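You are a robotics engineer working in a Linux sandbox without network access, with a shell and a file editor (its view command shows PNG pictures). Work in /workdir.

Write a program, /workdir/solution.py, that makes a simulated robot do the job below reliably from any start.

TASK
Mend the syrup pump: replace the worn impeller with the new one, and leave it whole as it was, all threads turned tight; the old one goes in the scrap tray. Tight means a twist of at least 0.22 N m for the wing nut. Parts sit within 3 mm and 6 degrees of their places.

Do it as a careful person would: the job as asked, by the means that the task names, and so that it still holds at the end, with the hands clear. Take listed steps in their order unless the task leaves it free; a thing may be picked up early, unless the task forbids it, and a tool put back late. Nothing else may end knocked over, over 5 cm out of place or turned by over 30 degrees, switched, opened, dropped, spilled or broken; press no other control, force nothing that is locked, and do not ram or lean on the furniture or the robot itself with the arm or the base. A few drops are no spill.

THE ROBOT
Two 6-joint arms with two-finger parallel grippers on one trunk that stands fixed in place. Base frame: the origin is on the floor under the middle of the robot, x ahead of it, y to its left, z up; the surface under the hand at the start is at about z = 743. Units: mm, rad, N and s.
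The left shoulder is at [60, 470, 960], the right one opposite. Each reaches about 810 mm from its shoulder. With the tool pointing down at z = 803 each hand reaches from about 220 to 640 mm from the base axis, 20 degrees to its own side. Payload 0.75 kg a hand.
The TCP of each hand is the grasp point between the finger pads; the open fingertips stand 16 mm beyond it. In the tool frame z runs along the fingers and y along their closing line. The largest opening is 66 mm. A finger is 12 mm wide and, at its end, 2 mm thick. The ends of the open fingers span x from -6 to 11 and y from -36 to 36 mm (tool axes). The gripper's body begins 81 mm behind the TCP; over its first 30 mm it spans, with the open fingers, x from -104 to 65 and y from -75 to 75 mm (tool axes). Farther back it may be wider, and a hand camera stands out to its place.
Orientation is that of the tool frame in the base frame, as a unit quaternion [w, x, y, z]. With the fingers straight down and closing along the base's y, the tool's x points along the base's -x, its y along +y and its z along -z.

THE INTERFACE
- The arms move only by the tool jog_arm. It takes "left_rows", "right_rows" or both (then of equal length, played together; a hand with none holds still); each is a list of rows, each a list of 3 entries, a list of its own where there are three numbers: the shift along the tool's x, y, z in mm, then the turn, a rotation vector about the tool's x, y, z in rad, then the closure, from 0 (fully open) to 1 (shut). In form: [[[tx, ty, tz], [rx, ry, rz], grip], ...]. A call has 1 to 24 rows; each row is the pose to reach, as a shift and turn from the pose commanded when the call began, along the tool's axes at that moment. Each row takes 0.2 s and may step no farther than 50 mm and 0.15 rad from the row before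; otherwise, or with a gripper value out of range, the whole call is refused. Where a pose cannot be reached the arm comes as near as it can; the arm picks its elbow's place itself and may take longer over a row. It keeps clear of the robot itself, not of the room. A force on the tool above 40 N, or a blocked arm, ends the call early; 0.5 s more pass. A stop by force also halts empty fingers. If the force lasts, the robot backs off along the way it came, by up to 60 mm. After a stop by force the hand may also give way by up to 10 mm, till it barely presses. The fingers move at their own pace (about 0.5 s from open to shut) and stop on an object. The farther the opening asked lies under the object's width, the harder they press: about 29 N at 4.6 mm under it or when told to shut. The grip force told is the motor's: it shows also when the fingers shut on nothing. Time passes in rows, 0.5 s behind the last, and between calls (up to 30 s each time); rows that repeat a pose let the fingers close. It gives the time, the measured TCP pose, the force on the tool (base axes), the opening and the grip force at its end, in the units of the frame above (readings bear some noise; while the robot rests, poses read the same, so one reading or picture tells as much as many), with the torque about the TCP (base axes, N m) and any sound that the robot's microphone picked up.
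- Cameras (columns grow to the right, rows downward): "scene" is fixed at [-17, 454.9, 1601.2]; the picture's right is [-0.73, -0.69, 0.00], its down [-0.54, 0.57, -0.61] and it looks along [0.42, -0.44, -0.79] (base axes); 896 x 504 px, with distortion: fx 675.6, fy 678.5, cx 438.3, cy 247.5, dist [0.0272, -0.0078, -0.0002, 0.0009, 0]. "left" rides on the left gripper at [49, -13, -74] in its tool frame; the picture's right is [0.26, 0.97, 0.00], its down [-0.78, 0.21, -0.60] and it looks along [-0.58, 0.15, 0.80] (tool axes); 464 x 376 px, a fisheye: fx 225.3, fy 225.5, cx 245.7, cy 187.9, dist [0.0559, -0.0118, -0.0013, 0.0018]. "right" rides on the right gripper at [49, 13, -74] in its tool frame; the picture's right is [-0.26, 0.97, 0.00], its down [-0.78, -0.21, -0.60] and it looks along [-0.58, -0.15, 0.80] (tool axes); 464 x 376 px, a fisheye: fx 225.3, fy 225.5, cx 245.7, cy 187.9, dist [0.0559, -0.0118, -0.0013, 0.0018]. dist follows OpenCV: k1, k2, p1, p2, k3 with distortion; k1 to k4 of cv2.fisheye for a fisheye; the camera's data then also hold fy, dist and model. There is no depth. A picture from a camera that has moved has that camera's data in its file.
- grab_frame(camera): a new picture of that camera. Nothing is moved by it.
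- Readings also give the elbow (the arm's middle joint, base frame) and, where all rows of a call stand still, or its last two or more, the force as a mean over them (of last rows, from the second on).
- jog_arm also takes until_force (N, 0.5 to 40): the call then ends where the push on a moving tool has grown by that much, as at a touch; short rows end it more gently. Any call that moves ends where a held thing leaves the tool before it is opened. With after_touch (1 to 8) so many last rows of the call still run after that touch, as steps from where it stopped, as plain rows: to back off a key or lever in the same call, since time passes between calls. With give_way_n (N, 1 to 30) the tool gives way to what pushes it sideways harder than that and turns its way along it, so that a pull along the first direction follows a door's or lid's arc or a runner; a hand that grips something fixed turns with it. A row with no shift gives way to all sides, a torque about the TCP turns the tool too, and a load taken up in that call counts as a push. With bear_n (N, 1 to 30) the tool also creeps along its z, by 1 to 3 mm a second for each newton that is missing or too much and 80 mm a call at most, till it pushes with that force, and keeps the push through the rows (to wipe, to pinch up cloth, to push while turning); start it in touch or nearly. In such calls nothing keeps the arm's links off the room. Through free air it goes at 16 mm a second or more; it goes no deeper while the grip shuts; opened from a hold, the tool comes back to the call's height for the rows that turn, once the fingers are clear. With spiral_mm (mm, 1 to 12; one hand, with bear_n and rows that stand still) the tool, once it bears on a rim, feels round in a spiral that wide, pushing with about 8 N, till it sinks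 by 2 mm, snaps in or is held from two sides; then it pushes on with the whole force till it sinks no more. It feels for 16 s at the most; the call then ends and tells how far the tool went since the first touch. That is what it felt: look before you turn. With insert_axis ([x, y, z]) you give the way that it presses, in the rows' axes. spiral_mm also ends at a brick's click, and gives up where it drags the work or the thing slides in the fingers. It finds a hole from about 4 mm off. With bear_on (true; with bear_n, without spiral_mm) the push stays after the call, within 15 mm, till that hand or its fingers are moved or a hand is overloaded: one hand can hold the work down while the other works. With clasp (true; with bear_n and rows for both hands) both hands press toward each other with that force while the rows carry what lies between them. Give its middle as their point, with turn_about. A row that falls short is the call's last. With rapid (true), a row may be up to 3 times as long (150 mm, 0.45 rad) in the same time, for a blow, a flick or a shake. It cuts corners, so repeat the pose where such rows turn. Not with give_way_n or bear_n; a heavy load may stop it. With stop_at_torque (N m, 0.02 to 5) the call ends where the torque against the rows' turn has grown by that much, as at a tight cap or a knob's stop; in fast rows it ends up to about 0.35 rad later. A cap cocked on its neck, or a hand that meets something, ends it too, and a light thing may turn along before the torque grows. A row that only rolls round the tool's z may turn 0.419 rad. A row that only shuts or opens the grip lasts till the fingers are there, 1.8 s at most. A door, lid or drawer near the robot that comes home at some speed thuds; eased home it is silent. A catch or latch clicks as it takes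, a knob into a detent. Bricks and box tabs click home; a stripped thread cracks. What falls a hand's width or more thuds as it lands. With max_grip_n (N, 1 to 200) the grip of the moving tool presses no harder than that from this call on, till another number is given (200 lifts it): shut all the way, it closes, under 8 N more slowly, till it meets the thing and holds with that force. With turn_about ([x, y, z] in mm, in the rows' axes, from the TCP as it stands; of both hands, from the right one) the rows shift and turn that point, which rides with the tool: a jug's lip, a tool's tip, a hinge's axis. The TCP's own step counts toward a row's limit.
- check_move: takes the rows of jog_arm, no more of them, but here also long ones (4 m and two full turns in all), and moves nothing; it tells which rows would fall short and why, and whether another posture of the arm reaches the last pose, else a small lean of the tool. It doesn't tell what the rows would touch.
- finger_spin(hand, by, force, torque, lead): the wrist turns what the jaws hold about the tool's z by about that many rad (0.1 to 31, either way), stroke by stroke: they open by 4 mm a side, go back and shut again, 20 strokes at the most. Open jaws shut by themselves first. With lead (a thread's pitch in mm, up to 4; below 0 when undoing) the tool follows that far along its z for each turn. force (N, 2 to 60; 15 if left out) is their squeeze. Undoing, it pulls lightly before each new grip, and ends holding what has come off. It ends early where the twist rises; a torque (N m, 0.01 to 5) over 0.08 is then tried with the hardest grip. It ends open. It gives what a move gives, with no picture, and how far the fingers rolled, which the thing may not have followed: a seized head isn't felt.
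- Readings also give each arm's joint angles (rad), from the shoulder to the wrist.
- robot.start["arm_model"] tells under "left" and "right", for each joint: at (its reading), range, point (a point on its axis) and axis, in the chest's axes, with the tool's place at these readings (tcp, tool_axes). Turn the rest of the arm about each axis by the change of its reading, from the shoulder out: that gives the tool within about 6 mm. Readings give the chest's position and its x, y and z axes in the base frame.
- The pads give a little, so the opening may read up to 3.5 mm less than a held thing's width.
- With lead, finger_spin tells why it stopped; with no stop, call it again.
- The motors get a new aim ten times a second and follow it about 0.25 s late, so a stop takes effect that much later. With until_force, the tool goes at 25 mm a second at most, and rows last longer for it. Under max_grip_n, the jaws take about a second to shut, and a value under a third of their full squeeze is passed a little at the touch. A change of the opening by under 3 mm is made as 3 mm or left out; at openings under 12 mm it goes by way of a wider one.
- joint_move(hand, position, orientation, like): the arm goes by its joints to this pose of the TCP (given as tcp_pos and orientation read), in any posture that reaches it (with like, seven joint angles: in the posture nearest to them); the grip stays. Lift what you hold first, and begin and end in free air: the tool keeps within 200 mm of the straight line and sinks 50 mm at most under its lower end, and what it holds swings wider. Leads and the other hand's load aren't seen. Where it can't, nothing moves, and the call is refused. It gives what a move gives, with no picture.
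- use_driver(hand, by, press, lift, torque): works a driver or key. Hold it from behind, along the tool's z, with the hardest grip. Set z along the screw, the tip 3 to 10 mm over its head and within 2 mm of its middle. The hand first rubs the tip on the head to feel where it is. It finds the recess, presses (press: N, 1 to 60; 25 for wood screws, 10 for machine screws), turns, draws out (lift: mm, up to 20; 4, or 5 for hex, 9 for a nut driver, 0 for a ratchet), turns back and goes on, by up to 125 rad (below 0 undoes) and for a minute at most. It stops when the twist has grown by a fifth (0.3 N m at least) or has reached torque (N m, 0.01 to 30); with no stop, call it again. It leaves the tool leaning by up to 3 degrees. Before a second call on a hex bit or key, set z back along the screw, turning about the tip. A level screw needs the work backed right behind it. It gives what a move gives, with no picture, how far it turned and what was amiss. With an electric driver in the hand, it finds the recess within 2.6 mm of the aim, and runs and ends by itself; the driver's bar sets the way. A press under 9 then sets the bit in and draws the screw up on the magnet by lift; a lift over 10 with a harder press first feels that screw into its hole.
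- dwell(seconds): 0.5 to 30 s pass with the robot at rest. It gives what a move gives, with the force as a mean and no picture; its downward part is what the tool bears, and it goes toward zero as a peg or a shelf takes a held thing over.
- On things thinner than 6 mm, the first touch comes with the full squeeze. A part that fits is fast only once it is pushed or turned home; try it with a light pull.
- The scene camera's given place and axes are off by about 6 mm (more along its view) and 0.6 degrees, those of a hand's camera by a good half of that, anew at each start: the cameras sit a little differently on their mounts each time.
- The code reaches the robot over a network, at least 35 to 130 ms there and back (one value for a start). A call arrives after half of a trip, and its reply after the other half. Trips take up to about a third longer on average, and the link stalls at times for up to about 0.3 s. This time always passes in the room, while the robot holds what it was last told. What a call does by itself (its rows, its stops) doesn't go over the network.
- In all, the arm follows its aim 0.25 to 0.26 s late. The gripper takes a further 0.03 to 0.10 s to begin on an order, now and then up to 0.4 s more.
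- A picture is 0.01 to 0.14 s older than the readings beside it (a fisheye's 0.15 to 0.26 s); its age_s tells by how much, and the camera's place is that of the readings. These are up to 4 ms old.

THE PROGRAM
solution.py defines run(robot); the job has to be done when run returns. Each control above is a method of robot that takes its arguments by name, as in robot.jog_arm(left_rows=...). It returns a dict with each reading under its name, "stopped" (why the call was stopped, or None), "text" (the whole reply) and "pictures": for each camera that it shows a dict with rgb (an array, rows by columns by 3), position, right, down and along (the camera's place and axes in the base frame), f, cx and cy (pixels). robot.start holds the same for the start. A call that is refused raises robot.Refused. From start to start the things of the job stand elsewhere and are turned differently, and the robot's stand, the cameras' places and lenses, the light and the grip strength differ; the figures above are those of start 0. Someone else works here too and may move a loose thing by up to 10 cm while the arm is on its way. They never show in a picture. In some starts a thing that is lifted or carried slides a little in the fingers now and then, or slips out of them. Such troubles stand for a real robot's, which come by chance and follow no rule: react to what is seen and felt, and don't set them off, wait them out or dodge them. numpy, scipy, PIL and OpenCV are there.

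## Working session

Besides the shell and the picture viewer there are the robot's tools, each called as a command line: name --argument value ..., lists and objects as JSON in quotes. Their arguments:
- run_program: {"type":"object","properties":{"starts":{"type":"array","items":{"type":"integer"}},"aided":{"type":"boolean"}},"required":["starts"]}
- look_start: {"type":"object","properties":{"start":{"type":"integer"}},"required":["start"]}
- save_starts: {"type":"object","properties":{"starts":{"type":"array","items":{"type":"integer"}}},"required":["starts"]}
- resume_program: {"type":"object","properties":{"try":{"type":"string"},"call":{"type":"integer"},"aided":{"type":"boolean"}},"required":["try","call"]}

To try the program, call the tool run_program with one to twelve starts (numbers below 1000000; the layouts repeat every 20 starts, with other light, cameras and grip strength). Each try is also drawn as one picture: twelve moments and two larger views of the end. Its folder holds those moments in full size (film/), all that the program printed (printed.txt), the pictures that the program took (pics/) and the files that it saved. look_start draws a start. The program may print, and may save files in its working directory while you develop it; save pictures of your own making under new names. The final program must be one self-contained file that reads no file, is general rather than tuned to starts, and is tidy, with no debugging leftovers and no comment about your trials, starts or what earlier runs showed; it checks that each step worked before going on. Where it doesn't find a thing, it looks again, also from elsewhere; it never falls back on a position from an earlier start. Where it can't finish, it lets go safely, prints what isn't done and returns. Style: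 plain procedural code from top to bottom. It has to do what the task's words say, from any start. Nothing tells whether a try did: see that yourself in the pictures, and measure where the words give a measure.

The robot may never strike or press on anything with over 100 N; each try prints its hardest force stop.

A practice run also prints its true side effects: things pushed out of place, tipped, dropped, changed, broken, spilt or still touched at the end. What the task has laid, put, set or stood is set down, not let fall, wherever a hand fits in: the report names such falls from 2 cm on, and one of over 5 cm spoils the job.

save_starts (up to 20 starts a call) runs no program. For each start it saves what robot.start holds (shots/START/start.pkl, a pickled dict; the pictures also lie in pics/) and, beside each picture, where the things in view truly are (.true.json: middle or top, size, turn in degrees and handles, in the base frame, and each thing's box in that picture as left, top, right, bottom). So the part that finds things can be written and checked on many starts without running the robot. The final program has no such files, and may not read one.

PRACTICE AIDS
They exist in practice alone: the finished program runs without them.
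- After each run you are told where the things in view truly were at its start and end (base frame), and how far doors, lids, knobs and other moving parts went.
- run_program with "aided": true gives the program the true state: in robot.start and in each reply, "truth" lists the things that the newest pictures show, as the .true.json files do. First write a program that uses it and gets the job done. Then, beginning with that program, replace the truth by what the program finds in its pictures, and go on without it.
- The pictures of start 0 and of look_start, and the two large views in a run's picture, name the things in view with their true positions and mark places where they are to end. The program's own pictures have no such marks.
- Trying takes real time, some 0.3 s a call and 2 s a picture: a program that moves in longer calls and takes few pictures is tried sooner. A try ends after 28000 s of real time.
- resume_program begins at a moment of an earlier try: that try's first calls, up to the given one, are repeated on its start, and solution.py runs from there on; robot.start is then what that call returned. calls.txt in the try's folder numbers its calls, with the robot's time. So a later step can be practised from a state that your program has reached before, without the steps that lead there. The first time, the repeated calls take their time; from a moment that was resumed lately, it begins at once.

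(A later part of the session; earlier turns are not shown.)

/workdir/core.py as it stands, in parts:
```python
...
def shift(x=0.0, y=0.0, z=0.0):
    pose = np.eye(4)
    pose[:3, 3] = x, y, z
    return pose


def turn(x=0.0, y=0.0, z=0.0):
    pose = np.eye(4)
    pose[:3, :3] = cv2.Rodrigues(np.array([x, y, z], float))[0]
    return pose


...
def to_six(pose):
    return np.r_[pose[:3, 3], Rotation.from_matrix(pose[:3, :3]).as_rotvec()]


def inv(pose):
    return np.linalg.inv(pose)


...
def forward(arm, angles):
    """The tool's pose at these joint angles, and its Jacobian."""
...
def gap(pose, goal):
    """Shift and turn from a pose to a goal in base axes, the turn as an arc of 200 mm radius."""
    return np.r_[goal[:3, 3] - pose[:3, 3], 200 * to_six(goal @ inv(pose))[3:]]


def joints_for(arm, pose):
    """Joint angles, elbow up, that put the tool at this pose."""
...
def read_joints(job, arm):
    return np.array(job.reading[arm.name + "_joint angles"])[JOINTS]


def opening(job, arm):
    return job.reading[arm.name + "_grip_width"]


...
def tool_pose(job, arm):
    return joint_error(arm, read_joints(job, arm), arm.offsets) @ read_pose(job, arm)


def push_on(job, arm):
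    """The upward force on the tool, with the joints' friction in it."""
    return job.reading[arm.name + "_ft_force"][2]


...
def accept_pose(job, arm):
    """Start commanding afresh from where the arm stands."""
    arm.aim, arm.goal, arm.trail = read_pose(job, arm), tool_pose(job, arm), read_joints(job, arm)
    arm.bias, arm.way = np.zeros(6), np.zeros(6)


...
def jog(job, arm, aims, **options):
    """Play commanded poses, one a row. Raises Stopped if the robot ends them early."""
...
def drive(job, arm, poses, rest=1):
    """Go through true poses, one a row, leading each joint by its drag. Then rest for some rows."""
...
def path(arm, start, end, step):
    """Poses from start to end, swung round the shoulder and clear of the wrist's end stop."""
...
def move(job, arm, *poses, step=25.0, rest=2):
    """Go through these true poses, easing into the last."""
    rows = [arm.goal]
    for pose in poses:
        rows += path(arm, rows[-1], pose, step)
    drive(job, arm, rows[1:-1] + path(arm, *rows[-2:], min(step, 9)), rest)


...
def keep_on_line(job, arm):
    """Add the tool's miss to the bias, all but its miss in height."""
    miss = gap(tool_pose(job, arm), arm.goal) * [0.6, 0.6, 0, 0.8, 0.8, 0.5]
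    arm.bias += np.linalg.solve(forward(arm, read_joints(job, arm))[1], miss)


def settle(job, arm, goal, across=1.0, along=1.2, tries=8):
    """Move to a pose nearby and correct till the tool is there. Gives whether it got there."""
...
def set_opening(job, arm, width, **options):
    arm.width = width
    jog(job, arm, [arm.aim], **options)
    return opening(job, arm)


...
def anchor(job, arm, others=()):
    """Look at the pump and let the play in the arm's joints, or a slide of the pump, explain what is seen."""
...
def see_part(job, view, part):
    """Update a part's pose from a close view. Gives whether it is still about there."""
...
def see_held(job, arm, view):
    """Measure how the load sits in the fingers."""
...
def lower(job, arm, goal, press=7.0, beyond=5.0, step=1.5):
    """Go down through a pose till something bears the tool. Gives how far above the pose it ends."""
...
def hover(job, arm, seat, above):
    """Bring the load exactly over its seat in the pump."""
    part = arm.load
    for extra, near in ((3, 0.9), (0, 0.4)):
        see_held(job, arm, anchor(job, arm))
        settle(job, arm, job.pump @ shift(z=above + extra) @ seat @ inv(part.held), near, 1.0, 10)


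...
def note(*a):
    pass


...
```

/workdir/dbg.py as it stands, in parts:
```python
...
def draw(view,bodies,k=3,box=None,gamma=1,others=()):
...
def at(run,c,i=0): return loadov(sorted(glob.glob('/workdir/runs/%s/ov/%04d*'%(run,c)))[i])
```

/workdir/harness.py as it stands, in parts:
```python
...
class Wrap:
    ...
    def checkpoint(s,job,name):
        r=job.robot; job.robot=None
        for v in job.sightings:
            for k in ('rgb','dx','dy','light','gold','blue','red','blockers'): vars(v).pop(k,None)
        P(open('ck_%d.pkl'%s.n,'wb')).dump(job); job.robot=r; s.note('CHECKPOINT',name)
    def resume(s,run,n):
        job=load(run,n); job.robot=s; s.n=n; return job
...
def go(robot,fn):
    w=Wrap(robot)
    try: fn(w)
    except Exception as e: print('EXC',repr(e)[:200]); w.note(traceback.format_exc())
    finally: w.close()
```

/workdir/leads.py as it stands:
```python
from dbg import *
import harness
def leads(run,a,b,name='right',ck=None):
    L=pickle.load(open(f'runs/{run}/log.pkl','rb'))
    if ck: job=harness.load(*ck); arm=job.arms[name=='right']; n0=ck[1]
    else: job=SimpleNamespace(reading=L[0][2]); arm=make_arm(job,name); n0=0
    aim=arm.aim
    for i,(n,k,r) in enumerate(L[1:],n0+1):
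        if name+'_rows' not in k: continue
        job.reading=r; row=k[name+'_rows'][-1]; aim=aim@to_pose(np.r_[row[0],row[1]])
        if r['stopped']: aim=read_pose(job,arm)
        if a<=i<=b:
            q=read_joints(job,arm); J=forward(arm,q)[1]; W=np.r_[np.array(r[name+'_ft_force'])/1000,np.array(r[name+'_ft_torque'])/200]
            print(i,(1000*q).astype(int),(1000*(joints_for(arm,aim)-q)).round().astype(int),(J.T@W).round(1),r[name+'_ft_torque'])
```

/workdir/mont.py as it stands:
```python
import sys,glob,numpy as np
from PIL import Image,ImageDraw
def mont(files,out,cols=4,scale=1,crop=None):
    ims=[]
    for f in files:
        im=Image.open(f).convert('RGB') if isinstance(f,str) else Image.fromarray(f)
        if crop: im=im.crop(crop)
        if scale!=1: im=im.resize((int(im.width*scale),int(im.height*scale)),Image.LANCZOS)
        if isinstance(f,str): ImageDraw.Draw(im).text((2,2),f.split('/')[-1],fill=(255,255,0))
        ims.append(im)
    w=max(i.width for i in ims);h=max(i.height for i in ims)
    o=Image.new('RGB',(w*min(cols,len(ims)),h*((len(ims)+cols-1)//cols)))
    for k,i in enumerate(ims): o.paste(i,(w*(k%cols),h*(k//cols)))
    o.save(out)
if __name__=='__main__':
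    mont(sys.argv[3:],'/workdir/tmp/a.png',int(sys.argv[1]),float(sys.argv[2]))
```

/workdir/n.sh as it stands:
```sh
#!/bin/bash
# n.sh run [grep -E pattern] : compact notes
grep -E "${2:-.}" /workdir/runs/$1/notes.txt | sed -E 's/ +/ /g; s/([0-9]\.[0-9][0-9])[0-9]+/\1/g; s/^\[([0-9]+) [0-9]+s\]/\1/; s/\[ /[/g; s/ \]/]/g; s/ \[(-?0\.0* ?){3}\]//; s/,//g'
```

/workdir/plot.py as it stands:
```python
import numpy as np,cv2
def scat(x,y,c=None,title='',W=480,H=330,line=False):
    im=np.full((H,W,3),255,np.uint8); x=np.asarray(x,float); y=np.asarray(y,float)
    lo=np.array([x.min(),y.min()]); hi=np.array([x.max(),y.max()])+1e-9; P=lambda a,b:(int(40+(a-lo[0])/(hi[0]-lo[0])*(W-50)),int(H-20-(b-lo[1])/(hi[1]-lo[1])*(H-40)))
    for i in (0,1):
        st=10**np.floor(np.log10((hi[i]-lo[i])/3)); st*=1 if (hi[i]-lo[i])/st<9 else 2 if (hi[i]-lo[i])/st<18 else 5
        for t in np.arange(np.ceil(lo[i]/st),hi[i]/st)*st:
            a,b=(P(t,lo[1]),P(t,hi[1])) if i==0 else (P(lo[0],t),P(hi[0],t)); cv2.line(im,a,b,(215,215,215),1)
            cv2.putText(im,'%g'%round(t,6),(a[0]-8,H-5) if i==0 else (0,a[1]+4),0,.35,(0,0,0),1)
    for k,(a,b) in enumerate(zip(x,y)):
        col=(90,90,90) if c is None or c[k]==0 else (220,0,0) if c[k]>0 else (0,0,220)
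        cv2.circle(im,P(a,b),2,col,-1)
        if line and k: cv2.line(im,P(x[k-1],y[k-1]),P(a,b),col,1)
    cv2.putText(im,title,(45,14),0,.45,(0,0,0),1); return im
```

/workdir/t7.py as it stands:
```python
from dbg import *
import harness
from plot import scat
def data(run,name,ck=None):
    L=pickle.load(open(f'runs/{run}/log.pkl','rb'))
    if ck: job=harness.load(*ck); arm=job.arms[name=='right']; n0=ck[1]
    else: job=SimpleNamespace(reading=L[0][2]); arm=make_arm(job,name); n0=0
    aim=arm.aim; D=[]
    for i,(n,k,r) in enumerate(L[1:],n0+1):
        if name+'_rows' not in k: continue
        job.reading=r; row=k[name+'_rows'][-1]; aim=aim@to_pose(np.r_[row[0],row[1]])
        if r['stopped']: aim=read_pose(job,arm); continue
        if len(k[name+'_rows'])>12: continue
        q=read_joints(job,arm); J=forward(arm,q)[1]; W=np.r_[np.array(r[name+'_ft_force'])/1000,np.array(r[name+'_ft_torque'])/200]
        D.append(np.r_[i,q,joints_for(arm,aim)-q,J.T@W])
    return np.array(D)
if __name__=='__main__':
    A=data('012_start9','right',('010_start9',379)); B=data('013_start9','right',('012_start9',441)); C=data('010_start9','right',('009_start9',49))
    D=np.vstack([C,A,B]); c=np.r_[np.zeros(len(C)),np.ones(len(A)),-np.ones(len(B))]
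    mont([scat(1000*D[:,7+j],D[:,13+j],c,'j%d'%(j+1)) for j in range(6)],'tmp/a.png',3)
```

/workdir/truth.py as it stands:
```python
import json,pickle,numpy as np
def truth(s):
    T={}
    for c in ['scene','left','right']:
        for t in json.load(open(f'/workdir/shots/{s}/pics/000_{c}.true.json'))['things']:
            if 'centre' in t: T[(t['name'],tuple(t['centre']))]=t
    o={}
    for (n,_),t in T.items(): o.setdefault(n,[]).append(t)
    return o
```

View /workdir/tmp/a.png

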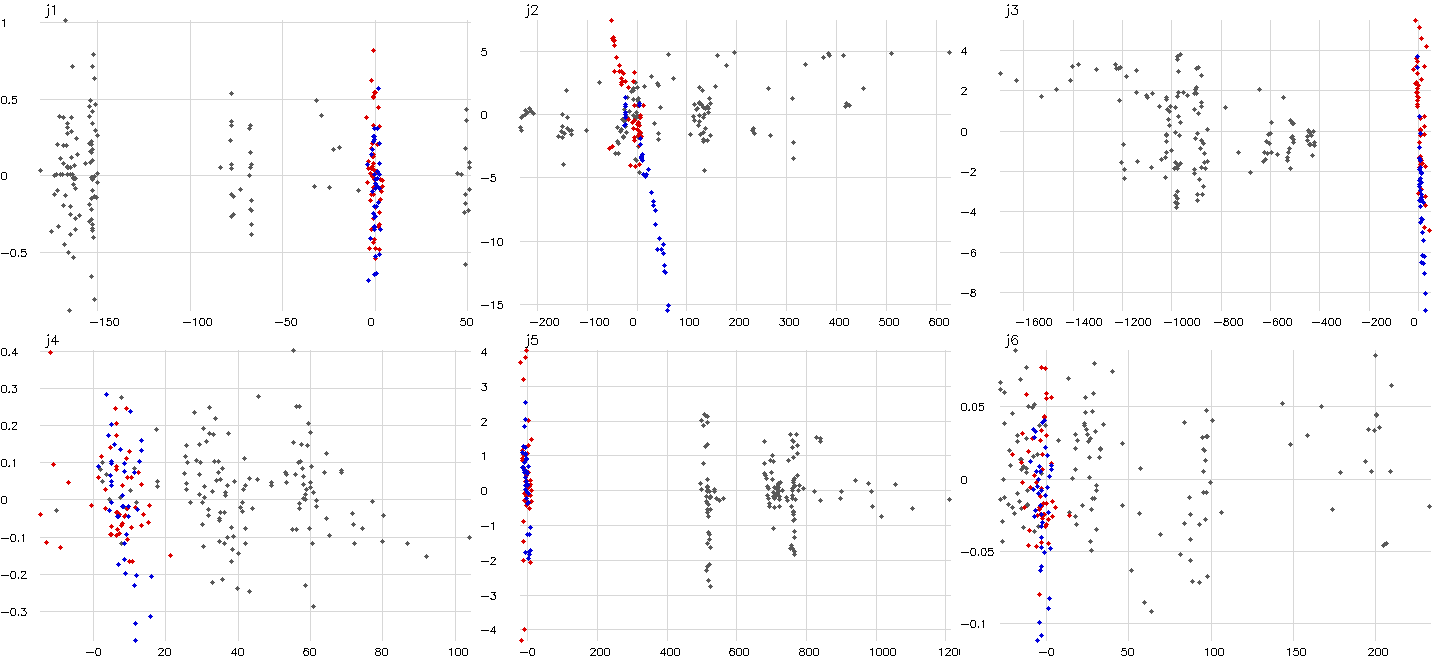

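```bash
cd /workdir && python -c "
from t7 import *
from leads import leads
A=data('012_start9','right',('010_start9',379)); B=data('013_start9','right',('012_start9',441))
D=np.vstack([A,B]); c=np.r_[np.ones(len(A)),-np.ones(len(B))]
mont([scat(1000*D[:,7+j],D[:,13+j],c,'j%d'%(j+1)) for j in (1,2,4)],'tmp/a.png',3)
leads('013_start9',446,483,'right',('012_start9',441))
leads('012_start9',393,407,'right',('010_start9',379))
" | sed -E 's/ +/ /g'
```

```text
446 [ 873 374 1614 42 1145 -1079] [ -3 -26 11 16 -7 -8] [-0.4 -0.8 -3.4 -0.2 -1.8 -0. ] [-0.32, 0.13, 0.02]
447 [ 871 372 1621 47 1141 -1082] [ -4 -24 4 16 3 -7] [-0.7 -0.8 -3.5 -0.3 -2. -0. ] [-0.21, 0.05, 0.03]
448 [ 869 372 1621 52 1141 -1084] [ -4 -24 4 12 3 -4] [ 0.1 -0.3 -2.8 -0. -1.7 -0.1] [-0.15, 0.03, 0.07]
449 [ 867 372 1621 54 1141 -1084] [ -2 -24 4 8 4 -4] [ 0.1 0. -2.7 0.1 -1.7 -0. ] [-0.19, 0.12, 0.03]
450 [ 867 372 1621 54 1141 -1084] [ -1 -24 4 5 5 -3] [-0.1 0.6 -1.4 0. -1.3 0. ] [0.05, 0.0, -0.04]
451 [ 866 372 1621 54 1141 -1084] [ 0 -24 4 1 5 -2] [-0. 0.2 -2.5 0.1 -1.8 0. ] [0.02, 0.01, -0.04]
452 [ 867 372 1621 47 1141 -1080] [ 1 -24 4 5 6 -3] [ 0.3 0.8 -0.8 0.2 -1.1 -0. ] [0.21, -0.08, 0.0]
453 [ 867 372 1621 45 1141 -1080] [ 2 -24 4 8 7 -4] [-0.5 -0.2 -2.4 -0.1 -1.7 0. ] [0.14, -0.06, -0.01]
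454 [ 869 372 1621 45 1147 -1079] [ 1 -24 4 12 3 -8] [-0.6 1.3 0.7 -0.4 -0.3 -0. ] [0.24, -0.31, 0.01]
455 [ 869 372 1621 47 1147 -1086] [ 0 -24 4 12 -1 -3] [-0.5 -0. -1.9 -0.3 -1.2 -0. ] [-0.19, -0.03, 0.03]
456 [ 869 372 1621 49 1140 -1084] [ 0 7 9 12 -5 -3] [-0.1 -1.9 -0.1 -0.2 0.9 -0. ] [-0.26, 0.0, 0.04]
457 [ 869 374 1621 49 1138 -1084] [ 0 8 10 11 -5 -3] [-0.3 -3.3 -1.8 -0.2 0.5 -0. ] [-0.47, 0.19, 0.05]
458 [ 869 379 1623 49 1134 -1084] [ 0 6 11 9 -3 -1] [-0.3 -2.4 -2.1 -0.1 -0.2 0. ] [-0.22, 0.15, -0.01]
459 [ 869 380 1628 49 1127 -1084] [ 0 8 9 9 -2 0] [-0.6 -3.4 -2.4 -0.2 -0.1 0. ] [-0.12, 0.08, -0.01]
460 [ 869 380 1628 49 1126 -1079] [ 0 10 13 9 -7 -3] [ 0.3 -3.2 -2.1 0.1 0.1 -0. ] [-0.26, 0.15, 0.06]
461 [ 869 382 1630 49 1122 -1077] [ 0 11 13 8 -6 -6] [-0.2 -3.6 -2.5 -0. 0. -0. ] [-0.26, 0.22, 0.02]
462 [ 869 387 1632 49 1117 -1077] [ 0 10 13 7 -5 -6] [ 0.2 -3.4 -2.1 0.1 0.3 0. ] [-0.29, 0.21, 0.01]
463 [ 869 387 1637 49 1110 -1077] [ 0 13 10 7 -1 -7] [-0.4 -4.7 -3.7 -0. -0.4 0. ] [-0.24, 0.16, -0.02]
464 [ 869 387 1639 47 1105 -1077] [-1 16 10 10 0 -8] [-0.3 -4.9 -3.5 -0. -0.1 0. ] [-0.29, 0.2, -0.02]
465 [ 869 389 1639 49 1105 -1077] [ 0 19 10 8 0 -10] [ 0. -4.7 -2.9 0. 0.2 0. ] [-0.29, 0.12, 0.0]
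466 [ 869 389 1639 49 1103 -1084] [-1 23 10 9 1 -5] [-0.2 -4.3 -1.5 -0.2 0.7 0. ] [0.07, -0.24, -0.02]
467 [ 867 389 1639 51 1103 -1087] [ 1 28 10 7 0 -1] [-0.1 -6.1 -3.3 -0. 0.5 -0. ] [-0.25, 0.05, 0.02]
468 [ 869 389 1639 49 1103 -1086] [ 1 32 11 6 -2 3] [-0.1 -6.9 -4.4 0.1 0.2 0. ] [-0.25, 0.28, 0.01]
469 [ 869 393 1641 49 1101 -1080] [ 1 32 9 4 -2 1] [ 0. -7.2 -4.5 0.2 0.2 -0. ] [-0.25, 0.29, 0.04]
470 [ 869 396 1641 49 1100 -1079] [ 1 33 11 5 -4 0] [-0. -7.2 -3.1 0.1 0.9 -0. ] [-0.1, 0.05, 0.01]
471 [ 869 396 1641 49 1100 -1079] [ 2 36 13 4 -8 2] [ 0.6 -7.6 -3.4 0.3 1.1 0. ] [-0.26, 0.14, 0.01]
472 [ 869 398 1641 47 1098 -1079] [ 3 38 15 4 -9 3] [-0.3 -8.7 -5. -0. 0.5 0. ] [-0.38, 0.27, 0.01]
473 [ 869 398 1644 47 1091 -1079] [ 3 41 14 5 -6 2] [ 0. -10.7 -6.5 0.1 0.4 -0. ] [-0.44, 0.32, 0.07]
474 [ 869 398 1644 47 1091 -1079] [ 3 44 16 5 -8 2] [ 0.2 -9.8 -4.4 0.1 1.2 -0.1] [-0.19, 0.09, 0.09]
475 [ 869 398 1644 47 1091 -1079] [ 2 48 17 5 -9 1] [ -0.1 -10.6 -6.2 0. 0.6 -0.1] [-0.4, 0.31, 0.11]
476 [ 871 398 1644 44 1089 -1077] [ 0 52 19 8 -9 -2] [ -0.3 -10.3 -3.6 -0. 1.8 -0.1] [0.02, 0.01, 0.05]
477 [ 871 398 1644 44 1089 -1077] [ -1 56 20 10 -10 -3] [ 0.2 -11.9 -6.6 0.2 0.8 -0.1] [-0.37, 0.35, 0.08]
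478 [ 869 405 1644 45 1087 -1080] [ 0 53 20 13 -8 -4] [ 0.3 -11. -5.5 0.1 1. -0. ] [-0.3, 0.08, 0.05]
479 [ 869 405 1644 47 1086 -1080] [ -2 56 24 13 -13 -5] [ 0.2 -12.4 -7.1 0.2 0.7 -0. ] [-0.45, 0.24, 0.03]
480 [ 867 407 1646 49 1084 -1080] [ -1 57 24 13 -14 -6] [ 0.3 -12.5 -6.2 0.1 1.3 -0.1] [-0.39, 0.24, 0.13]
481 [ 867 407 1646 49 1082 -1080] [ 0 60 27 11 -16 -5] [ -0. -15.5 -8.9 0.1 0.7 -0.1] [-0.45, 0.25, 0.12]
482 [ 867 407 1648 49 1079 -1080] [ 1 63 27 10 -17 -3] [ -0.2 -15.1 -8. -0. 1.1 -0.1] [-0.46, 0.27, 0.13]
483 [ 867 407 1651 51 1075 -1080] [ 0 0 0 0 0 -2] [ 0.2 -1.3 -0. 0. 0.3 -0. ] [0.2, -0.26, 0.0]
393 [ 862 246 2013 61 510 -24] [ 2 6 8 3 -3 -1] [-0.5 -2.4 -1.5 0. -0.1 0.1] [-0.2, 0.31, -0.03]
394 [ 864 246 2012 52 511 -12] [ 0 -28 -3 12 6 -13] [-0.2 3.2 1.7 0.1 0.1 0.1] [0.27, 0.03, 0.01]
395 [ 866 244 2011 51 518 -10] [ -2 -32 -5 13 8 -15] [-0.4 2.6 1.9 -0.1 0.3 0. ] [0.23, -0.19, -0.04]
396 [ 866 241 2009 49 524 -9] [ -2 -35 -6 15 11 -16] [-0.1 3.9 1.9 -0. -0. 0. ] [0.27, -0.16, 0.0]
397 [ 862 232 2005 63 536 -31] [ 0 -32 -5 11 7 -5] [-0.4 3.4 1.5 -0.2 -0.1 -0. ] [0.19, -0.24, -0.01]
398 [ 860 225 1998 65 552 -31] [ 2 -31 0 9 -4 -3] [ 0.2 2.9 2.3 -0. 0.4 -0. ] [0.13, -0.22, -0.02]
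399 [ 860 223 1998 65 552 -28] [ 2 -36 -1 8 -2 -3] [-0.1 3.4 1.7 -0. 0.1 -0. ] [0.11, -0.07, 0.01]
400 [ 860 223 1998 65 552 -28] [ 3 -42 -4 7 4 -2] [-0. 4.5 1.2 -0.1 -0.5 -0. ] [0.1, -0.19, -0.02]
401 [ 860 223 1998 65 553 -28] [ 4 -48 -7 5 9 -1] [-0.1 5.9 2.4 -0.1 -0.3 -0. ] [0.3, -0.26, 0.02]
402 [ 860 215 1993 63 569 -28] [ 4 -45 -5 5 -1 0] [-0. 5.5 2.9 -0.1 0.1 -0. ] [0.28, -0.21, 0.03]
403 [ 862 213 1993 63 569 -26] [ 3 -49 -8 3 3 0] [-0.2 6. 2.4 -0. -0.3 0.1] [0.27, -0.16, -0.05]
404 [ 862 204 1990 61 579 -24] [ 3 -45 -7 7 -4 -4] [-0.3 5.9 3.2 -0. 0.3 0.1] [0.14, -0.03, -0.06]
405 [ 864 201 1988 58 586 -19] [ 1 -47 -9 10 -4 -9] [-0.5 6.1 3.6 -0.2 0.3 0. ] [0.25, -0.21, -0.04]
406 [ 866 201 1986 51 588 -12] [ -3 -52 -11 21 0 -21] [-0.5 7.5 5.5 -0.1 1.1 0. ] [0.27, -0.14, 0.0]
407 [ 862 173 1976 65 599 -31] [ -2 -29 -5 15 -6 -11] [ 0.2 2.6 1.9 -0.1 0.5 -0. ] [-0.14, 0.04, 0.03]
```

View /workdir/tmp/a.png

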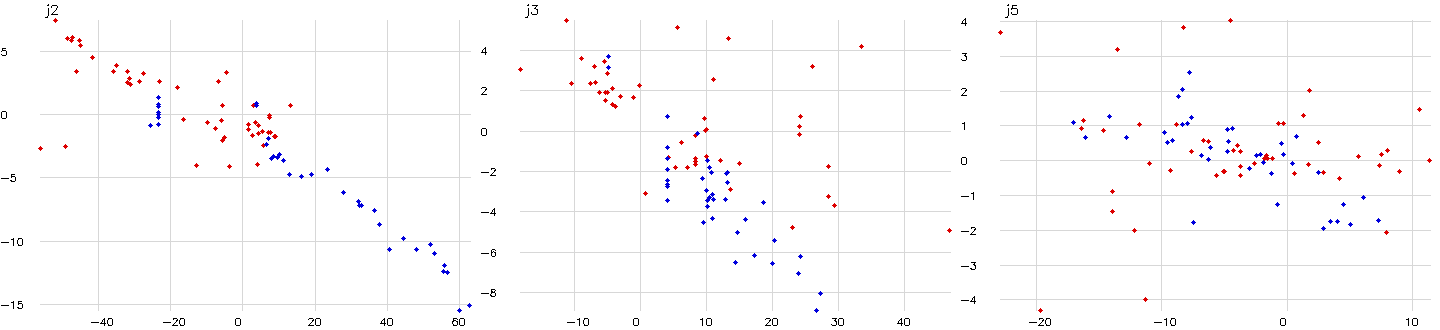

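```bash
cd /workdir && cat > solution.py <<'E'
import sys; sys.path.insert(0,'/workdir')
import harness,pickle
from core import *
def main(w):
    job=w.resume('012_start9',441); L,R=job.arms; n=job.new
    hover(job,R,n.seat,30)
    w.checkpoint(job,'hover')
    goal=job.pump@n.seat@inv(n.held)
    lower(job,R,goal,12,-21,2)
    def st(t): w.note(t,gap(goal,tool_pose(job,R)).round(1),job.reading['right_ft_force'],opening(job,R))
    for k in range(4):
        try: jog(job,R,[R.aim]*8,bear_n=8,give_way_n=1)
        except Stopped: pass
        st('bear'); 
    w.note(job.reading['text'])
    accept_pose(job,R)
    see_held(job,R,anchor(job,R))
    set_opening(job,R,30); st('open')
    for k in range(3): see_held(job,R,anchor(job,R))
def run(robot): harness.go(robot,main)
E
```

```text
(no output)
```

resume_program --try "012_start9" --call 441

```text
start 9: the program ran to its end; ended at 728 s after 29 calls; force stops 0; side effects: ip impeller is still touched; picture: runs/014_start9/film.png
truly, at the start (base frame, mm): syrup pump middle [389.0, -125.0, 796.0], turned -85.0 degrees; new impeller middle [457.0, -437.0, 770.0], turned 17.0 degrees; pump cover middle [354.0, -129.0, 854.0], turned -85.0 degrees; wing nut middle [401.0, -124.0, 857.0], turned -150.0 degrees; wing nut middle [304.0, -80.0, 857.0], turned 43.0 degrees; wing nut middle [314.0, -186.0, 857.0], turned 94.0 degrees; scrap tray top [488.0, 65.0, 743.0], turned -99.0 degrees; scrap tray middle [488.0, 65.0, 752.0], turned -99.0 degrees; drip insert middle [378.0, 310.0, 752.0], turned -86.0 degrees; spares board middle [406.0, -523.0, 743.0], turned -97.0 degrees; pump leaflet middle [744.0, -302.0, 878.0], turned -87.0 degrees
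truly, at the end (base frame, mm): syrup pump middle [389.0, -125.0, 796.0], turned -85.0 degrees; new impeller middle [340.0, -129.0, 842.0], turned 95.0 degrees; pump cover middle [370.0, -538.0, 764.0], turned -149.0 degrees; wing nut middle [344.0, -417.0, 758.0], turned 8.0 degrees; worn impeller middle [481.0, 46.0, 766.0], turned -84.0 degrees; scrap tray top [488.0, 66.0, 743.0], turned -99.0 degrees; scrap tray middle [488.0, 66.0, 752.0], turned -99.0 degrees; drip insert middle [378.0, 310.0, 752.0], turned -86.0 degrees; spares board middle [406.0, -523.0, 743.0], turned -97.0 degrees; pump leaflet middle [744.0, -302.0, 878.0], turned -87.0 degrees
```

```bash
cd /workdir && ./n.sh 014_start9 | cut -c1-250
```

```text
442 anchor 0.68 [1. 0. 2. -2. -1. -0.]
442 held 0.69 [0.07 0.33 0.44 0.00 -0.00 -0.00]
444 settle 2 [-0.1 -0.1 0.8 0.4 0.8 0.3]
445 anchor 0.71 [1. 0. 2. -3. -1. -0.]
445 held 0.73 [0.09 0.02 -0.07 0.00 -0.00 0.00]
455 settle 10 [-0.9 -0.8 0.4 -0.3 0.3 -0.2]
455 CHECKPOINT hover
456 lower 28.02 [-0.3 0.9 30.1 0.2 0.2 -0.1] [0.1 0.1 2.3]
457 lower 26.02 [-0.1 0.8 29.7 0. -0.7 -0.1] [1.8 2.0 5.4]
458 lower 24.02 [-0.4 -0.3 26.7 0.1 -0.6 0.3] [2.4 2.0 3.4]
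459 lower 22.02 [-0.3 -0.4 25.1 0.5 0.1 -0.5] [-0.3 -0.6 2.6]
460 lower 20.02 [-0.2 -0.4 25. 0.5 0.1 -0.5] [1.2 1.7 9.0]
461 lower 18.02 [0.1 -0. 20.7 -0.4 0.8 -0.4] [-3.8 -5.0 2.1]
462 bear [0.5 0.3 12.9 -0.9 0.7 -0.2] [-4.3 -6.8 6.1] 19.70
463 bear [0.5 0.3 11.9 -1.6 1.2 -0.3] [-5.4 -9.2 9.3] 19.70
464 bear [0.5 0.3 11.9 -1.6 1.2 -0.3] [-6.2 -8.0 10.9] 19.70
465 bear [0.5 0.3 11.9 -1.6 1.2 -0.3] [-6.0 -7.5 10.4] 19.70
465 time_s: 725.9
left_tcp_pos: [324.3 567.9 1044.2]
left_orientation: [-0.01 -0.01 1.0 -0.00]
left_ft_force: [7.1 1.9 2.3]
left_mean force: [7.39 2.07 1.57]
left_ft_torque: [0.11 -0.19 0.02]
left_grip_width: 66.1
left_finger_force: 0.0
left_joint angles: [-0.35 -0.23 0.0 1.87 -0.00 1.52 -0.33]
left_elbow: [49.0 466.0 1266.1]
right_tcp_pos: [338.0 -128.6 871.9]
right_orientation: [-0.00 0.81 -0.58 -0.02]
right_ft_force: [-6.0 -7.5 10.4]
right_mean force: [-6.23 -7.65 10.71]
right_ft_torque: [-0.04 -0.08 0.01]
right_grip_width: 19.7
right_finger_force: 33.2
right_joint angles: [0.86 0.40 0.0 1.64 0.05 1.07 -1.06]
right_elbow: [173.0 -337.9 1212.0]
right joints allow a turn about the tool's z of: [4.01 -1.92]
chest position: [-0.1 -0.0 960.1]
chest axes: [[1.0 0.0 0.00] [0.0 1.0 0.0] [-0.00 0.0 1.0]]
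466 anchor 0.75 [2. 0. 3. -5. -1. 2.]
466 held 0.66 [0.12 -0.05 -0.21 -0.00 -0. -0.00]
467 open [-0.2 -0.7 5.8 -3.8 2.2 -0.5] [-5.5 -7.8 4.3] 29.90
468 anchor 0.72 [2. -1. 3. -6. -1. 1.]
468 held 0.56 [1.50 -0.77 4.67 -0. 0.00 0.00]
469 anchor 0.72 [2. -0. 3. -6. -1. 2.]
469 held 0.63 [-0.07 -0.05 0.73 -0.00 -0.00 0.]
470 anchor 0.73 [2. -1. 3. -6. -1. 2.]
470 held 0.61 [0.03 -0.01 0.21 0.00 -0.00 -0.00]
```

```bash
cd /workdir && python -c "
from dbg import *
a=at('012_start9',427); b=at('012_start9',429); c=at('014_start9',470); d=at('014_start9',466)
def z(v,box,k): 
    im=draw(v,[],k,box).astype(float); lo,hi=np.percentile(im,[.5,99.5]); return (255*((im-lo)/(hi-lo)).clip(0,1)**.8).astype(np.uint8)
mont([z(a,(205,110,305,200),7),z(b,(170,25,310,151),5),z(d,(160,30,335,188),4),z(c,(160,30,335,188),4)],'tmp/a.png',2)
"
```

```text
(no output)
```

View /workdir/tmp/a.png

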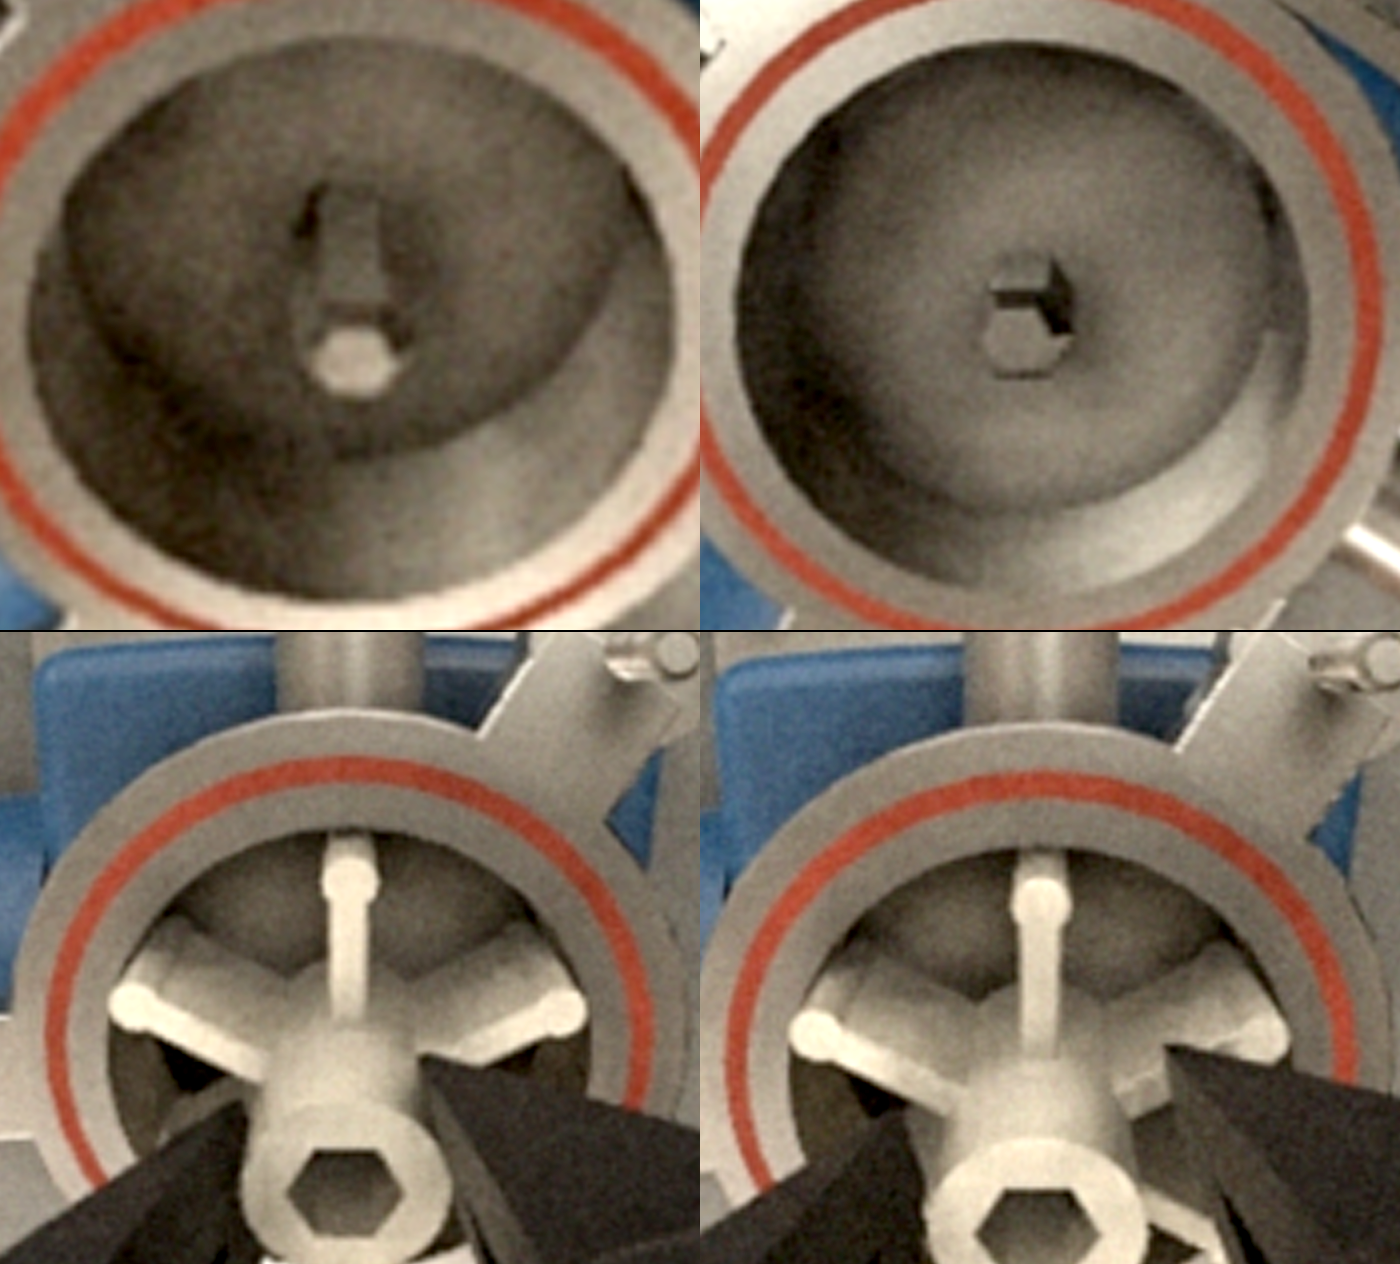

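```bash
cd /workdir && cat > solution.py <<'E'
import sys; sys.path.insert(0,'/workdir')
import harness,pickle
from core import *
def main(w):
    job=w.resume('014_start9',455); L,R=job.arms; n=job.new
    goal=job.pump@n.seat@inv(n.held)
    def st(t): w.note(t,gap(goal,tool_pose(job,R)).round(1),job.reading['right_ft_force'],(1000*(joints_for(R,R.aim)-read_joints(job,R))).round())
    K=np.array([100,180,250,15,40,10.]); force=0; above=30
    for k in range(45):
        keep_on_line(job,R) if above>22 else None
        J=forward(R,read_joints(job,R))[1]; b=R.bias.copy()
        R.bias=b-J[2]*force/1000/K
        drive(job,R,[shift(z=above-1.5)@goal],rest=2); R.bias=b
        now=tool_pose(job,R)[2,3]-goal[2,3]; st('F %.1f'%force)
        force=max(0,force+1.5-(above-now)); above=now
        if push_on(job,R)>32: break
    w.checkpoint(job,'pressed')
    see_held(job,R,anchor(job,R))
def run(robot): harness.go(robot,main)
E
```

```text
(no output)
```

resume_program --try "014_start9" --call 455

```text
start 9: the program ran to its end; ended at 753 s after 37 calls; force stops 0; side effects: ip impeller is still touched; picture: runs/015_start9/film.png
truly, at the start (base frame, mm): syrup pump middle [389.0, -125.0, 796.0], turned -85.0 degrees; new impeller middle [457.0, -437.0, 770.0], turned 17.0 degrees; pump cover middle [354.0, -129.0, 854.0], turned -85.0 degrees; wing nut middle [401.0, -124.0, 857.0], turned -150.0 degrees; wing nut middle [304.0, -80.0, 857.0], turned 43.0 degrees; wing nut middle [314.0, -186.0, 857.0], turned 94.0 degrees; scrap tray top [488.0, 65.0, 743.0], turned -99.0 degrees; scrap tray middle [488.0, 65.0, 752.0], turned -99.0 degrees; drip insert middle [378.0, 310.0, 752.0], turned -86.0 degrees; spares board middle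 [406.0, -523.0, 743.0], turned -97.0 degrees; pump leaflet middle [744.0, -302.0, 878.0], turned -87.0 degrees
truly, at the end (base frame, mm): syrup pump middle [389.0, -125.0, 796.0], turned -85.0 degrees; new impeller middle [340.0, -130.0, 831.0], turned 95.0 degrees; pump cover middle [370.0, -538.0, 764.0], turned -149.0 degrees; wing nut middle [344.0, -417.0, 758.0], turned 8.0 degrees; worn impeller middle [481.0, 46.0, 766.0], turned -84.0 degrees; scrap tray top [488.0, 66.0, 743.0], turned -99.0 degrees; scrap tray middle [488.0, 66.0, 752.0], turned -99.0 degrees; drip insert middle [378.0, 310.0, 752.0], turned -86.0 degrees; spares board middle [406.0, -523.0, 743.0], turned -97.0 degrees; pump leaflet middle [744.0, -302.0, 878.0], turned -87.0 degrees; deli cup middle [743.0, 49.0, 776.0], turned -4.0 degrees
```

```bash
cd /workdir && ./n.sh 015_start9 | cut -c1-250
```

```text
456 F 0.0 [0.6 1.1 30.1 0.3 -0.3 -0.1] [6.1 7.9 -1.2] [1. -30. 12. 7. -0. 1.]
457 F 1.6 [-0.4 0.5 29.1 -0.6 -0.2 -0.1] [2.5 2.9 2.9] [-2. -0. 13. 8. 1. -2.]
458 F 2.1 [-0.3 -0.1 28. -0.4 0.1 -0.1] [3.5 4.2 4.8] [-2. 2. 12. 10. -0. -5.]
459 F 2.5 [-0.6 -0.3 26.9 -0.3 -0.4 -0.] [3.5 3.4 4.0] [-2. 4. 11. 11. 2. -6.]
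460 F 2.9 [-0.6 -0.3 26.6 0.1 -0.6 0.] [1.6 1.8 4.9] [-3. 8. 9. 13. 2. -8.]
461 F 4.1 [-0.6 -0.3 26.5 0.1 -0.6 0.] [-4.1 -4.7 5.7] [-4. 13. 7. 14. 5. -8.]
462 F 5.5 [-0.2 -0.1 26. -0.4 1.6 -0.1] [-2.2 -2.6 6.5] [-2. 12. 4. 8. -3. -4.]
463 F 6.5 [0.2 -0.5 23.4 0.1 0.9 0.4] [0.1 1.2 9.6] [-1. 12. 14. 5. 1. 0.]
464 F 5.4 [0. -0.2 23.4 -0.3 0.1 -1.1] [2.5 2.9 14.8] [-2. 13. 15. 8. -8. -7.]
465 F 6.9 [0. -0.2 23.3 -0.3 0.1 -1.] [-0.9 -0.6 14.0] [-2. 16. 18. 7. -10. -10.]
466 F 8.3 [0. 0. 22. -0.2 -0.3 1.] [3.8 5.9 16.2] [-1. 17. 17. 6. -2. -1.]
467 F 8.5 [-0.1 -0.1 21.4 0.3 -0.2 1.] [2.7 4.0 16.5] [-2. 19. 17. 8. -4. -0.]
468 F 9.4 [-0.2 -0.2 21.1 0.1 -0.5 0.2] [2.8 4.0 15.2] [-2. 23. 17. 7. -3. -5.]
469 F 10.6 [0. -0.3 20.7 0.1 -0.5 0.2] [-0.1 1.1 14.2] [-2. 26. 19. 7. -3. -5.]
470 F 11.7 [0. -0.3 20.6 0.1 -0.5 0.2] [2.5 2.9 18.4] [-2. 29. 20. 6. -4. -5.]
471 F 13.1 [-0.1 -0.3 19.8 0.5 -0.7 0.2] [0.2 0.2 17.5] [-2. 33. 19. 5. 2. -5.]
472 F 13.8 [-0.1 -0.3 19.8 0.7 -0.4 0.2] [-0.1 1.4 20.2] [-2. 36. 21. 5. -0. -5.]
473 F 15.3 [-0.1 -0.3 19.6 0.8 -1. 0.3] [0.4 2.2 19.1] [-2. 39. 20. 4. 1. -5.]
474 F 16.6 [-0.1 -0.4 19.4 0.8 -1. 0.3] [1.3 2.6 21.3] [-2. 43. 22. 5. 1. -5.]
475 F 17.9 [-0. -1. 8.4 -2.7 1. 0.4] [7.4 8.7 10.1] [-3. 20. 24. 6. 9. -5.]
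476 F 8.4 [0.1 -1.2 5.5 -1.1 0.5 0.6] [7.5 8.2 5.7] [-2. -13. 16. 9. -5. -4.]
477 F 7.0 [-0.1 -1.3 5.4 0.4 -0.9 0.1] [6.9 7.4 7.2] [-2. -7. 9. 10. -1. -5.]
478 F 8.4 [-0.1 -1.3 5.3 0.6 -0.5 0.7] [0.1 1.5 12.1] [-2. 24. 11. 8. 1. -4.]
479 F 9.8 [0. -1.3 5.2 0.3 -0.3 0.7] [-4.6 -5.2 13.4] [-2. 27. 13. 7. -1. -2.]
480 F 11.2 [0. -1.2 5.2 0.3 -0.3 0.7] [-1.7 -1.0 15.6] [-2. 31. 14. 7. -1. -2.]
481 F 12.7 [0. -1.2 5.2 0.3 -0.3 0.7] [2.1 1.1 20.4] [-2. 35. 16. 6. -1. -2.]
482 F 14.2 [0. -1.2 5.1 0.3 -0.3 0.7] [-0.7 -0.8 18.7] [-2. 38. 17. 5. -1. -2.]
483 F 15.6 [-0.3 -1.3 5. 0.1 -0.7 0.7] [-3.3 -3.3 18.9] [-2. 42. 19. 5. -1. -4.]
484 F 17.0 [-0.3 -1.4 4.9 0.1 -0.7 0.7] [-1.9 -0.6 21.0] [-2. 44. 21. 5. -1. -4.]
485 F 18.4 [-0.3 -1.5 4.2 0.4 -0.9 0.7] [-1.8 -0.9 21.2] [-2. 48. 22. 6. 1. -4.]
486 F 19.2 [-0.3 -1.4 4.2 0.4 -0.9 0.7] [2.2 3.0 24.1] [-2. 51. 24. 4. -1. -4.]
487 F 20.7 [0.1 -1.2 1.7 -0.2 -0.4 0.7] [1.2 4.3 25.5] [-2. 49. 23. 5. 4. -4.]
488 F 19.7 [0. -1. 0.8 -0.2 -0.4 0.7] [1.9 3.5 25.4] [-2. 49. 25. 6. -1. -4.]
489 F 20.3 [0.4 -0.8 0.3 -0.1 -0.9 1.1] [2.7 3.9 27.9] [-2. 52. 25. 6. 2. -4.]
490 F 21.3 [0.4 -0.8 0.3 -0.1 -0.9 1.1] [0.9 3.3 27.3] [-2. 56. 26. 5. 1. -4.]
491 F 22.8 [0.3 -0.8 -0.2 0.2 -1.1 1.4] [4.3 6.7 32.3] [-2. 57. 28. 4. 2. -2.]
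491 CHECKPOINT pressed
492 anchor 0.73 [2. -1. 3. -5. -1. 2.]
492 held 0.50 [-0.36 0.34 0.66 0.00 0.00 -0.01]
```

```bash
cd /workdir && cat > solution.py <<'E'
import sys; sys.path.insert(0,'/workdir')
import harness,pickle
from core import *
def main(w):
    job=w.resume('014_start9',455); L,R=job.arms; n=job.new
    goal=job.pump@n.seat@inv(n.held)
    def st(t): w.note(t,gap(goal,tool_pose(job,R)).round(1),job.reading['right_ft_force'])
    K=np.array([100,180,250,15,40,10.])
    def push(stop):
        force=0; above=tool_pose(job,R)[2,3]-goal[2,3]
        for k in range(45):
            keep_on_line(job,R) if force<5 else None
            J=forward(R,read_joints(job,R))[1]; b=R.bias.copy()
            R.bias=b-J[2]*force/1000/K
            drive(job,R,[shift(z=above-1.5)@goal@turn(z=.05*a*(force>5 and stop>0)) for a in (1,-1,0)],rest=1); R.bias=b
            now=tool_pose(job,R)[2,3]-goal[2,3]; st('F %.1f'%force)
            force=max(0,force+1.5-(above-now)*.6); above=now
            if push_on(job,R)>28 or above<stop: break
    push(19)
    move(job,R,tool_pose(job,R))
    see_held(job,R,anchor(job,R))
    set_opening(job,R,40)
    R.load=None; n.pose=tool_pose(job,R)@n.held; n.seated=False
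    move(job,R,shift(z=42)@goal); see_part(job,anchor(job,R),n); w.note(to_six(inv(job.pump@n.seat)@n.pose))
    set_opening(job,R,13)
    goal=shift(z=12.5)@goal
    settle(job,R,shift(z=23)@goal)
    push(-3)
    see_part(job,anchor(job,R),n); w.note(to_six(inv(job.pump@n.seat)@n.pose))
def run(robot): harness.go(robot,main)
E
```

```text
(no output)
```

resume_program --try "014_start9" --call 455

```text
start 9: the program ran to its end; ended at 759 s after 39 calls; force stops 0; side effects: ip impeller is still touched; picture: runs/016_start9/film.png
truly, at the start (base frame, mm): syrup pump middle [389.0, -125.0, 796.0], turned -85.0 degrees; new impeller middle [457.0, -437.0, 770.0], turned 17.0 degrees; pump cover middle [354.0, -129.0, 854.0], turned -85.0 degrees; wing nut middle [401.0, -124.0, 857.0], turned -150.0 degrees; wing nut middle [304.0, -80.0, 857.0], turned 43.0 degrees; wing nut middle [314.0, -186.0, 857.0], turned 94.0 degrees; scrap tray top [488.0, 65.0, 743.0], turned -99.0 degrees; scrap tray middle [488.0, 65.0, 752.0], turned -99.0 degrees; drip insert middle [378.0, 310.0, 752.0], turned -86.0 degrees; spares board middle [406.0, -523.0, 743.0], turned -97.0 degrees; pump leaflet middle [744.0, -302.0, 878.0], turned -87.0 degrees
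truly, at the end (base frame, mm): syrup pump middle [389.0, -125.0, 796.0], turned -85.0 degrees; new impeller middle [340.0, -130.0, 831.0], turned 95.0 degrees; pump cover middle [370.0, -538.0, 764.0], turned -149.0 degrees; wing nut middle [344.0, -417.0, 758.0], turned 8.0 degrees; worn impeller middle [481.0, 46.0, 766.0], turned -84.0 degrees; scrap tray top [488.0, 66.0, 743.0], turned -99.0 degrees; scrap tray middle [488.0, 66.0, 752.0], turned -99.0 degrees; drip insert middle [378.0, 310.0, 752.0], turned -86.0 degrees; spares board middle [406.0, -523.0, 743.0], turned -97.0 degrees; pump leaflet middle [744.0, -302.0, 878.0], turned -87.0 degrees
```

```bash
cd /workdir && ./n.sh 016_start9 | cut -c1-250
```

```text
456 F 0.0 [0.6 1.1 30.1 0.3 -0.3 -0.1] [6.1 7.9 -1.2]
457 F 1.6 [-0. 0.6 29.5 -0.1 -0.1 -0.1] [2.4 2.7 2.9]
458 F 2.7 [-0.3 -0.4 27.4 -0.6 -0.2 -0.] [1.5 1.6 2.6]
459 F 3.0 [-0.5 -0.2 26.8 -0.4 0.1 -0.] [2.8 2.5 4.4]
460 F 4.1 [-0.4 -0.3 26.4 -0.6 -0.2 -0.] [2.9 2.4 9.3]
461 F 5.3 [-0.2 -0.6 26. -0.4 0.2 2.] [2.4 3.1 8.7]
462 F 6.6 [-0.3 -0.7 24.6 -0. -0. 1.5] [-2.0 -2.2 7.1]
463 F 7.3 [-0.1 -0.8 20.9 -0.7 0.4 0.7] [1.7 1.5 4.5]
464 F 6.5 [-0.2 -0.8 17.7 -0.3 0.3 0.8] [4.3 4.2 5.5]
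466 anchor 0.73 [2. -0. 2. -5. -1. 1.]
466 held 0.66 [0.44 -0.17 -0.34 -0.00 -0.00 -0.00]
469 anchor 0.68 [1. 1. 2. -3. -2. -1.]
469 see new impeller 0.71 [-0.10 0.73 -0.95 0.00 0.00 0.00]
469 [-0.40 0.23 17.36 -0. -0.00 -0.00]
472 settle 2 [-0.2 0.5 -0.9 0.1 0.2 1.4]
473 F 0.0 [0.1 -0.1 23.2 0.1 0.2 -0.8] [-6.1 -7.5 0.3]
474 F 1.1 [-0.5 0.8 21.4 0.2 0.2 -0.8] [1.4 2.0 3.9]
475 F 1.5 [-0.9 0.4 20. 0.2 0.2 -0.7] [2.2 1.7 3.9]
476 F 2.2 [-1.1 -0.2 16.3 -1.4 0.9 1.3] [-1.2 -1.0 2.5]
477 F 1.4 [0.2 1. 16.1 0.1 -0.6 1.4] [0.7 0.5 11.1]
478 F 2.8 [-0.1 0.7 15.3 0.1 -0.6 0.5] [1.4 4.0 9.1]
479 F 3.8 [-0.3 0.7 15.6 0.7 -0.5 0.3] [3.0 4.5 16.2]
480 F 5.5 [-0.2 0.6 15.6 0.7 -0.4 0.9] [-1.7 -0.5 14.5]
481 F 7.0 [-0.3 0.5 15.5 0.6 -0.4 0.9] [-3.0 -1.2 13.8]
482 F 8.4 [-0.3 0.5 15.3 0.7 -0.4 0.9] [1.2 4.2 19.1]
483 F 9.8 [-0.3 0.4 15.2 0.7 -0.4 0.9] [-1.1 0.1 18.7]
484 F 11.3 [-0.3 0.4 15.2 0.7 -0.4 0.9] [0.1 2.8 19.5]
485 F 12.8 [-0.5 0. 14.9 0.3 -0.2 0.6] [-1.8 -1.0 19.5]
486 F 14.1 [-0.3 -0.1 14.4 -0. 0. 0.9] [0.0 3.0 22.2]
487 F 15.3 [-0.3 -0.6 12.5 -0.8 -0.4 1.2] [0.2 2.7 20.8]
488 F 15.7 [0.1 -0.6 10.9 -0.8 -0.4 1.2] [0.8 3.5 22.5]
489 F 16.2 [0.1 -0.5 9.1 -0.8 -0.4 1.3] [1.6 2.7 21.9]
490 F 16.6 [-0.1 -0.8 5.3 -1.1 -0.1 1.4] [3.1 4.2 21.7]
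491 F 15.9 [0. -0.3 1.5 -1.4 0.1 1.5] [1.3 2.9 20.5]
492 F 15.1 [0. -0.4 -1.1 -1.7 0.4 1.5] [1.4 3.9 20.7]
493 F 15.0 [0.4 -0.1 -1.3 -0.4 0. 1.] [2.4 3.6 29.4]
494 anchor 0.74 [2. -1. 3. -5. -0. 2.]
494 see new impeller 0.42 [-1.72 -0.49 -13.21 0. -0.00 0.00]
494 [-2.11 -0.25 4.15 0. -0.00 0.00]
```

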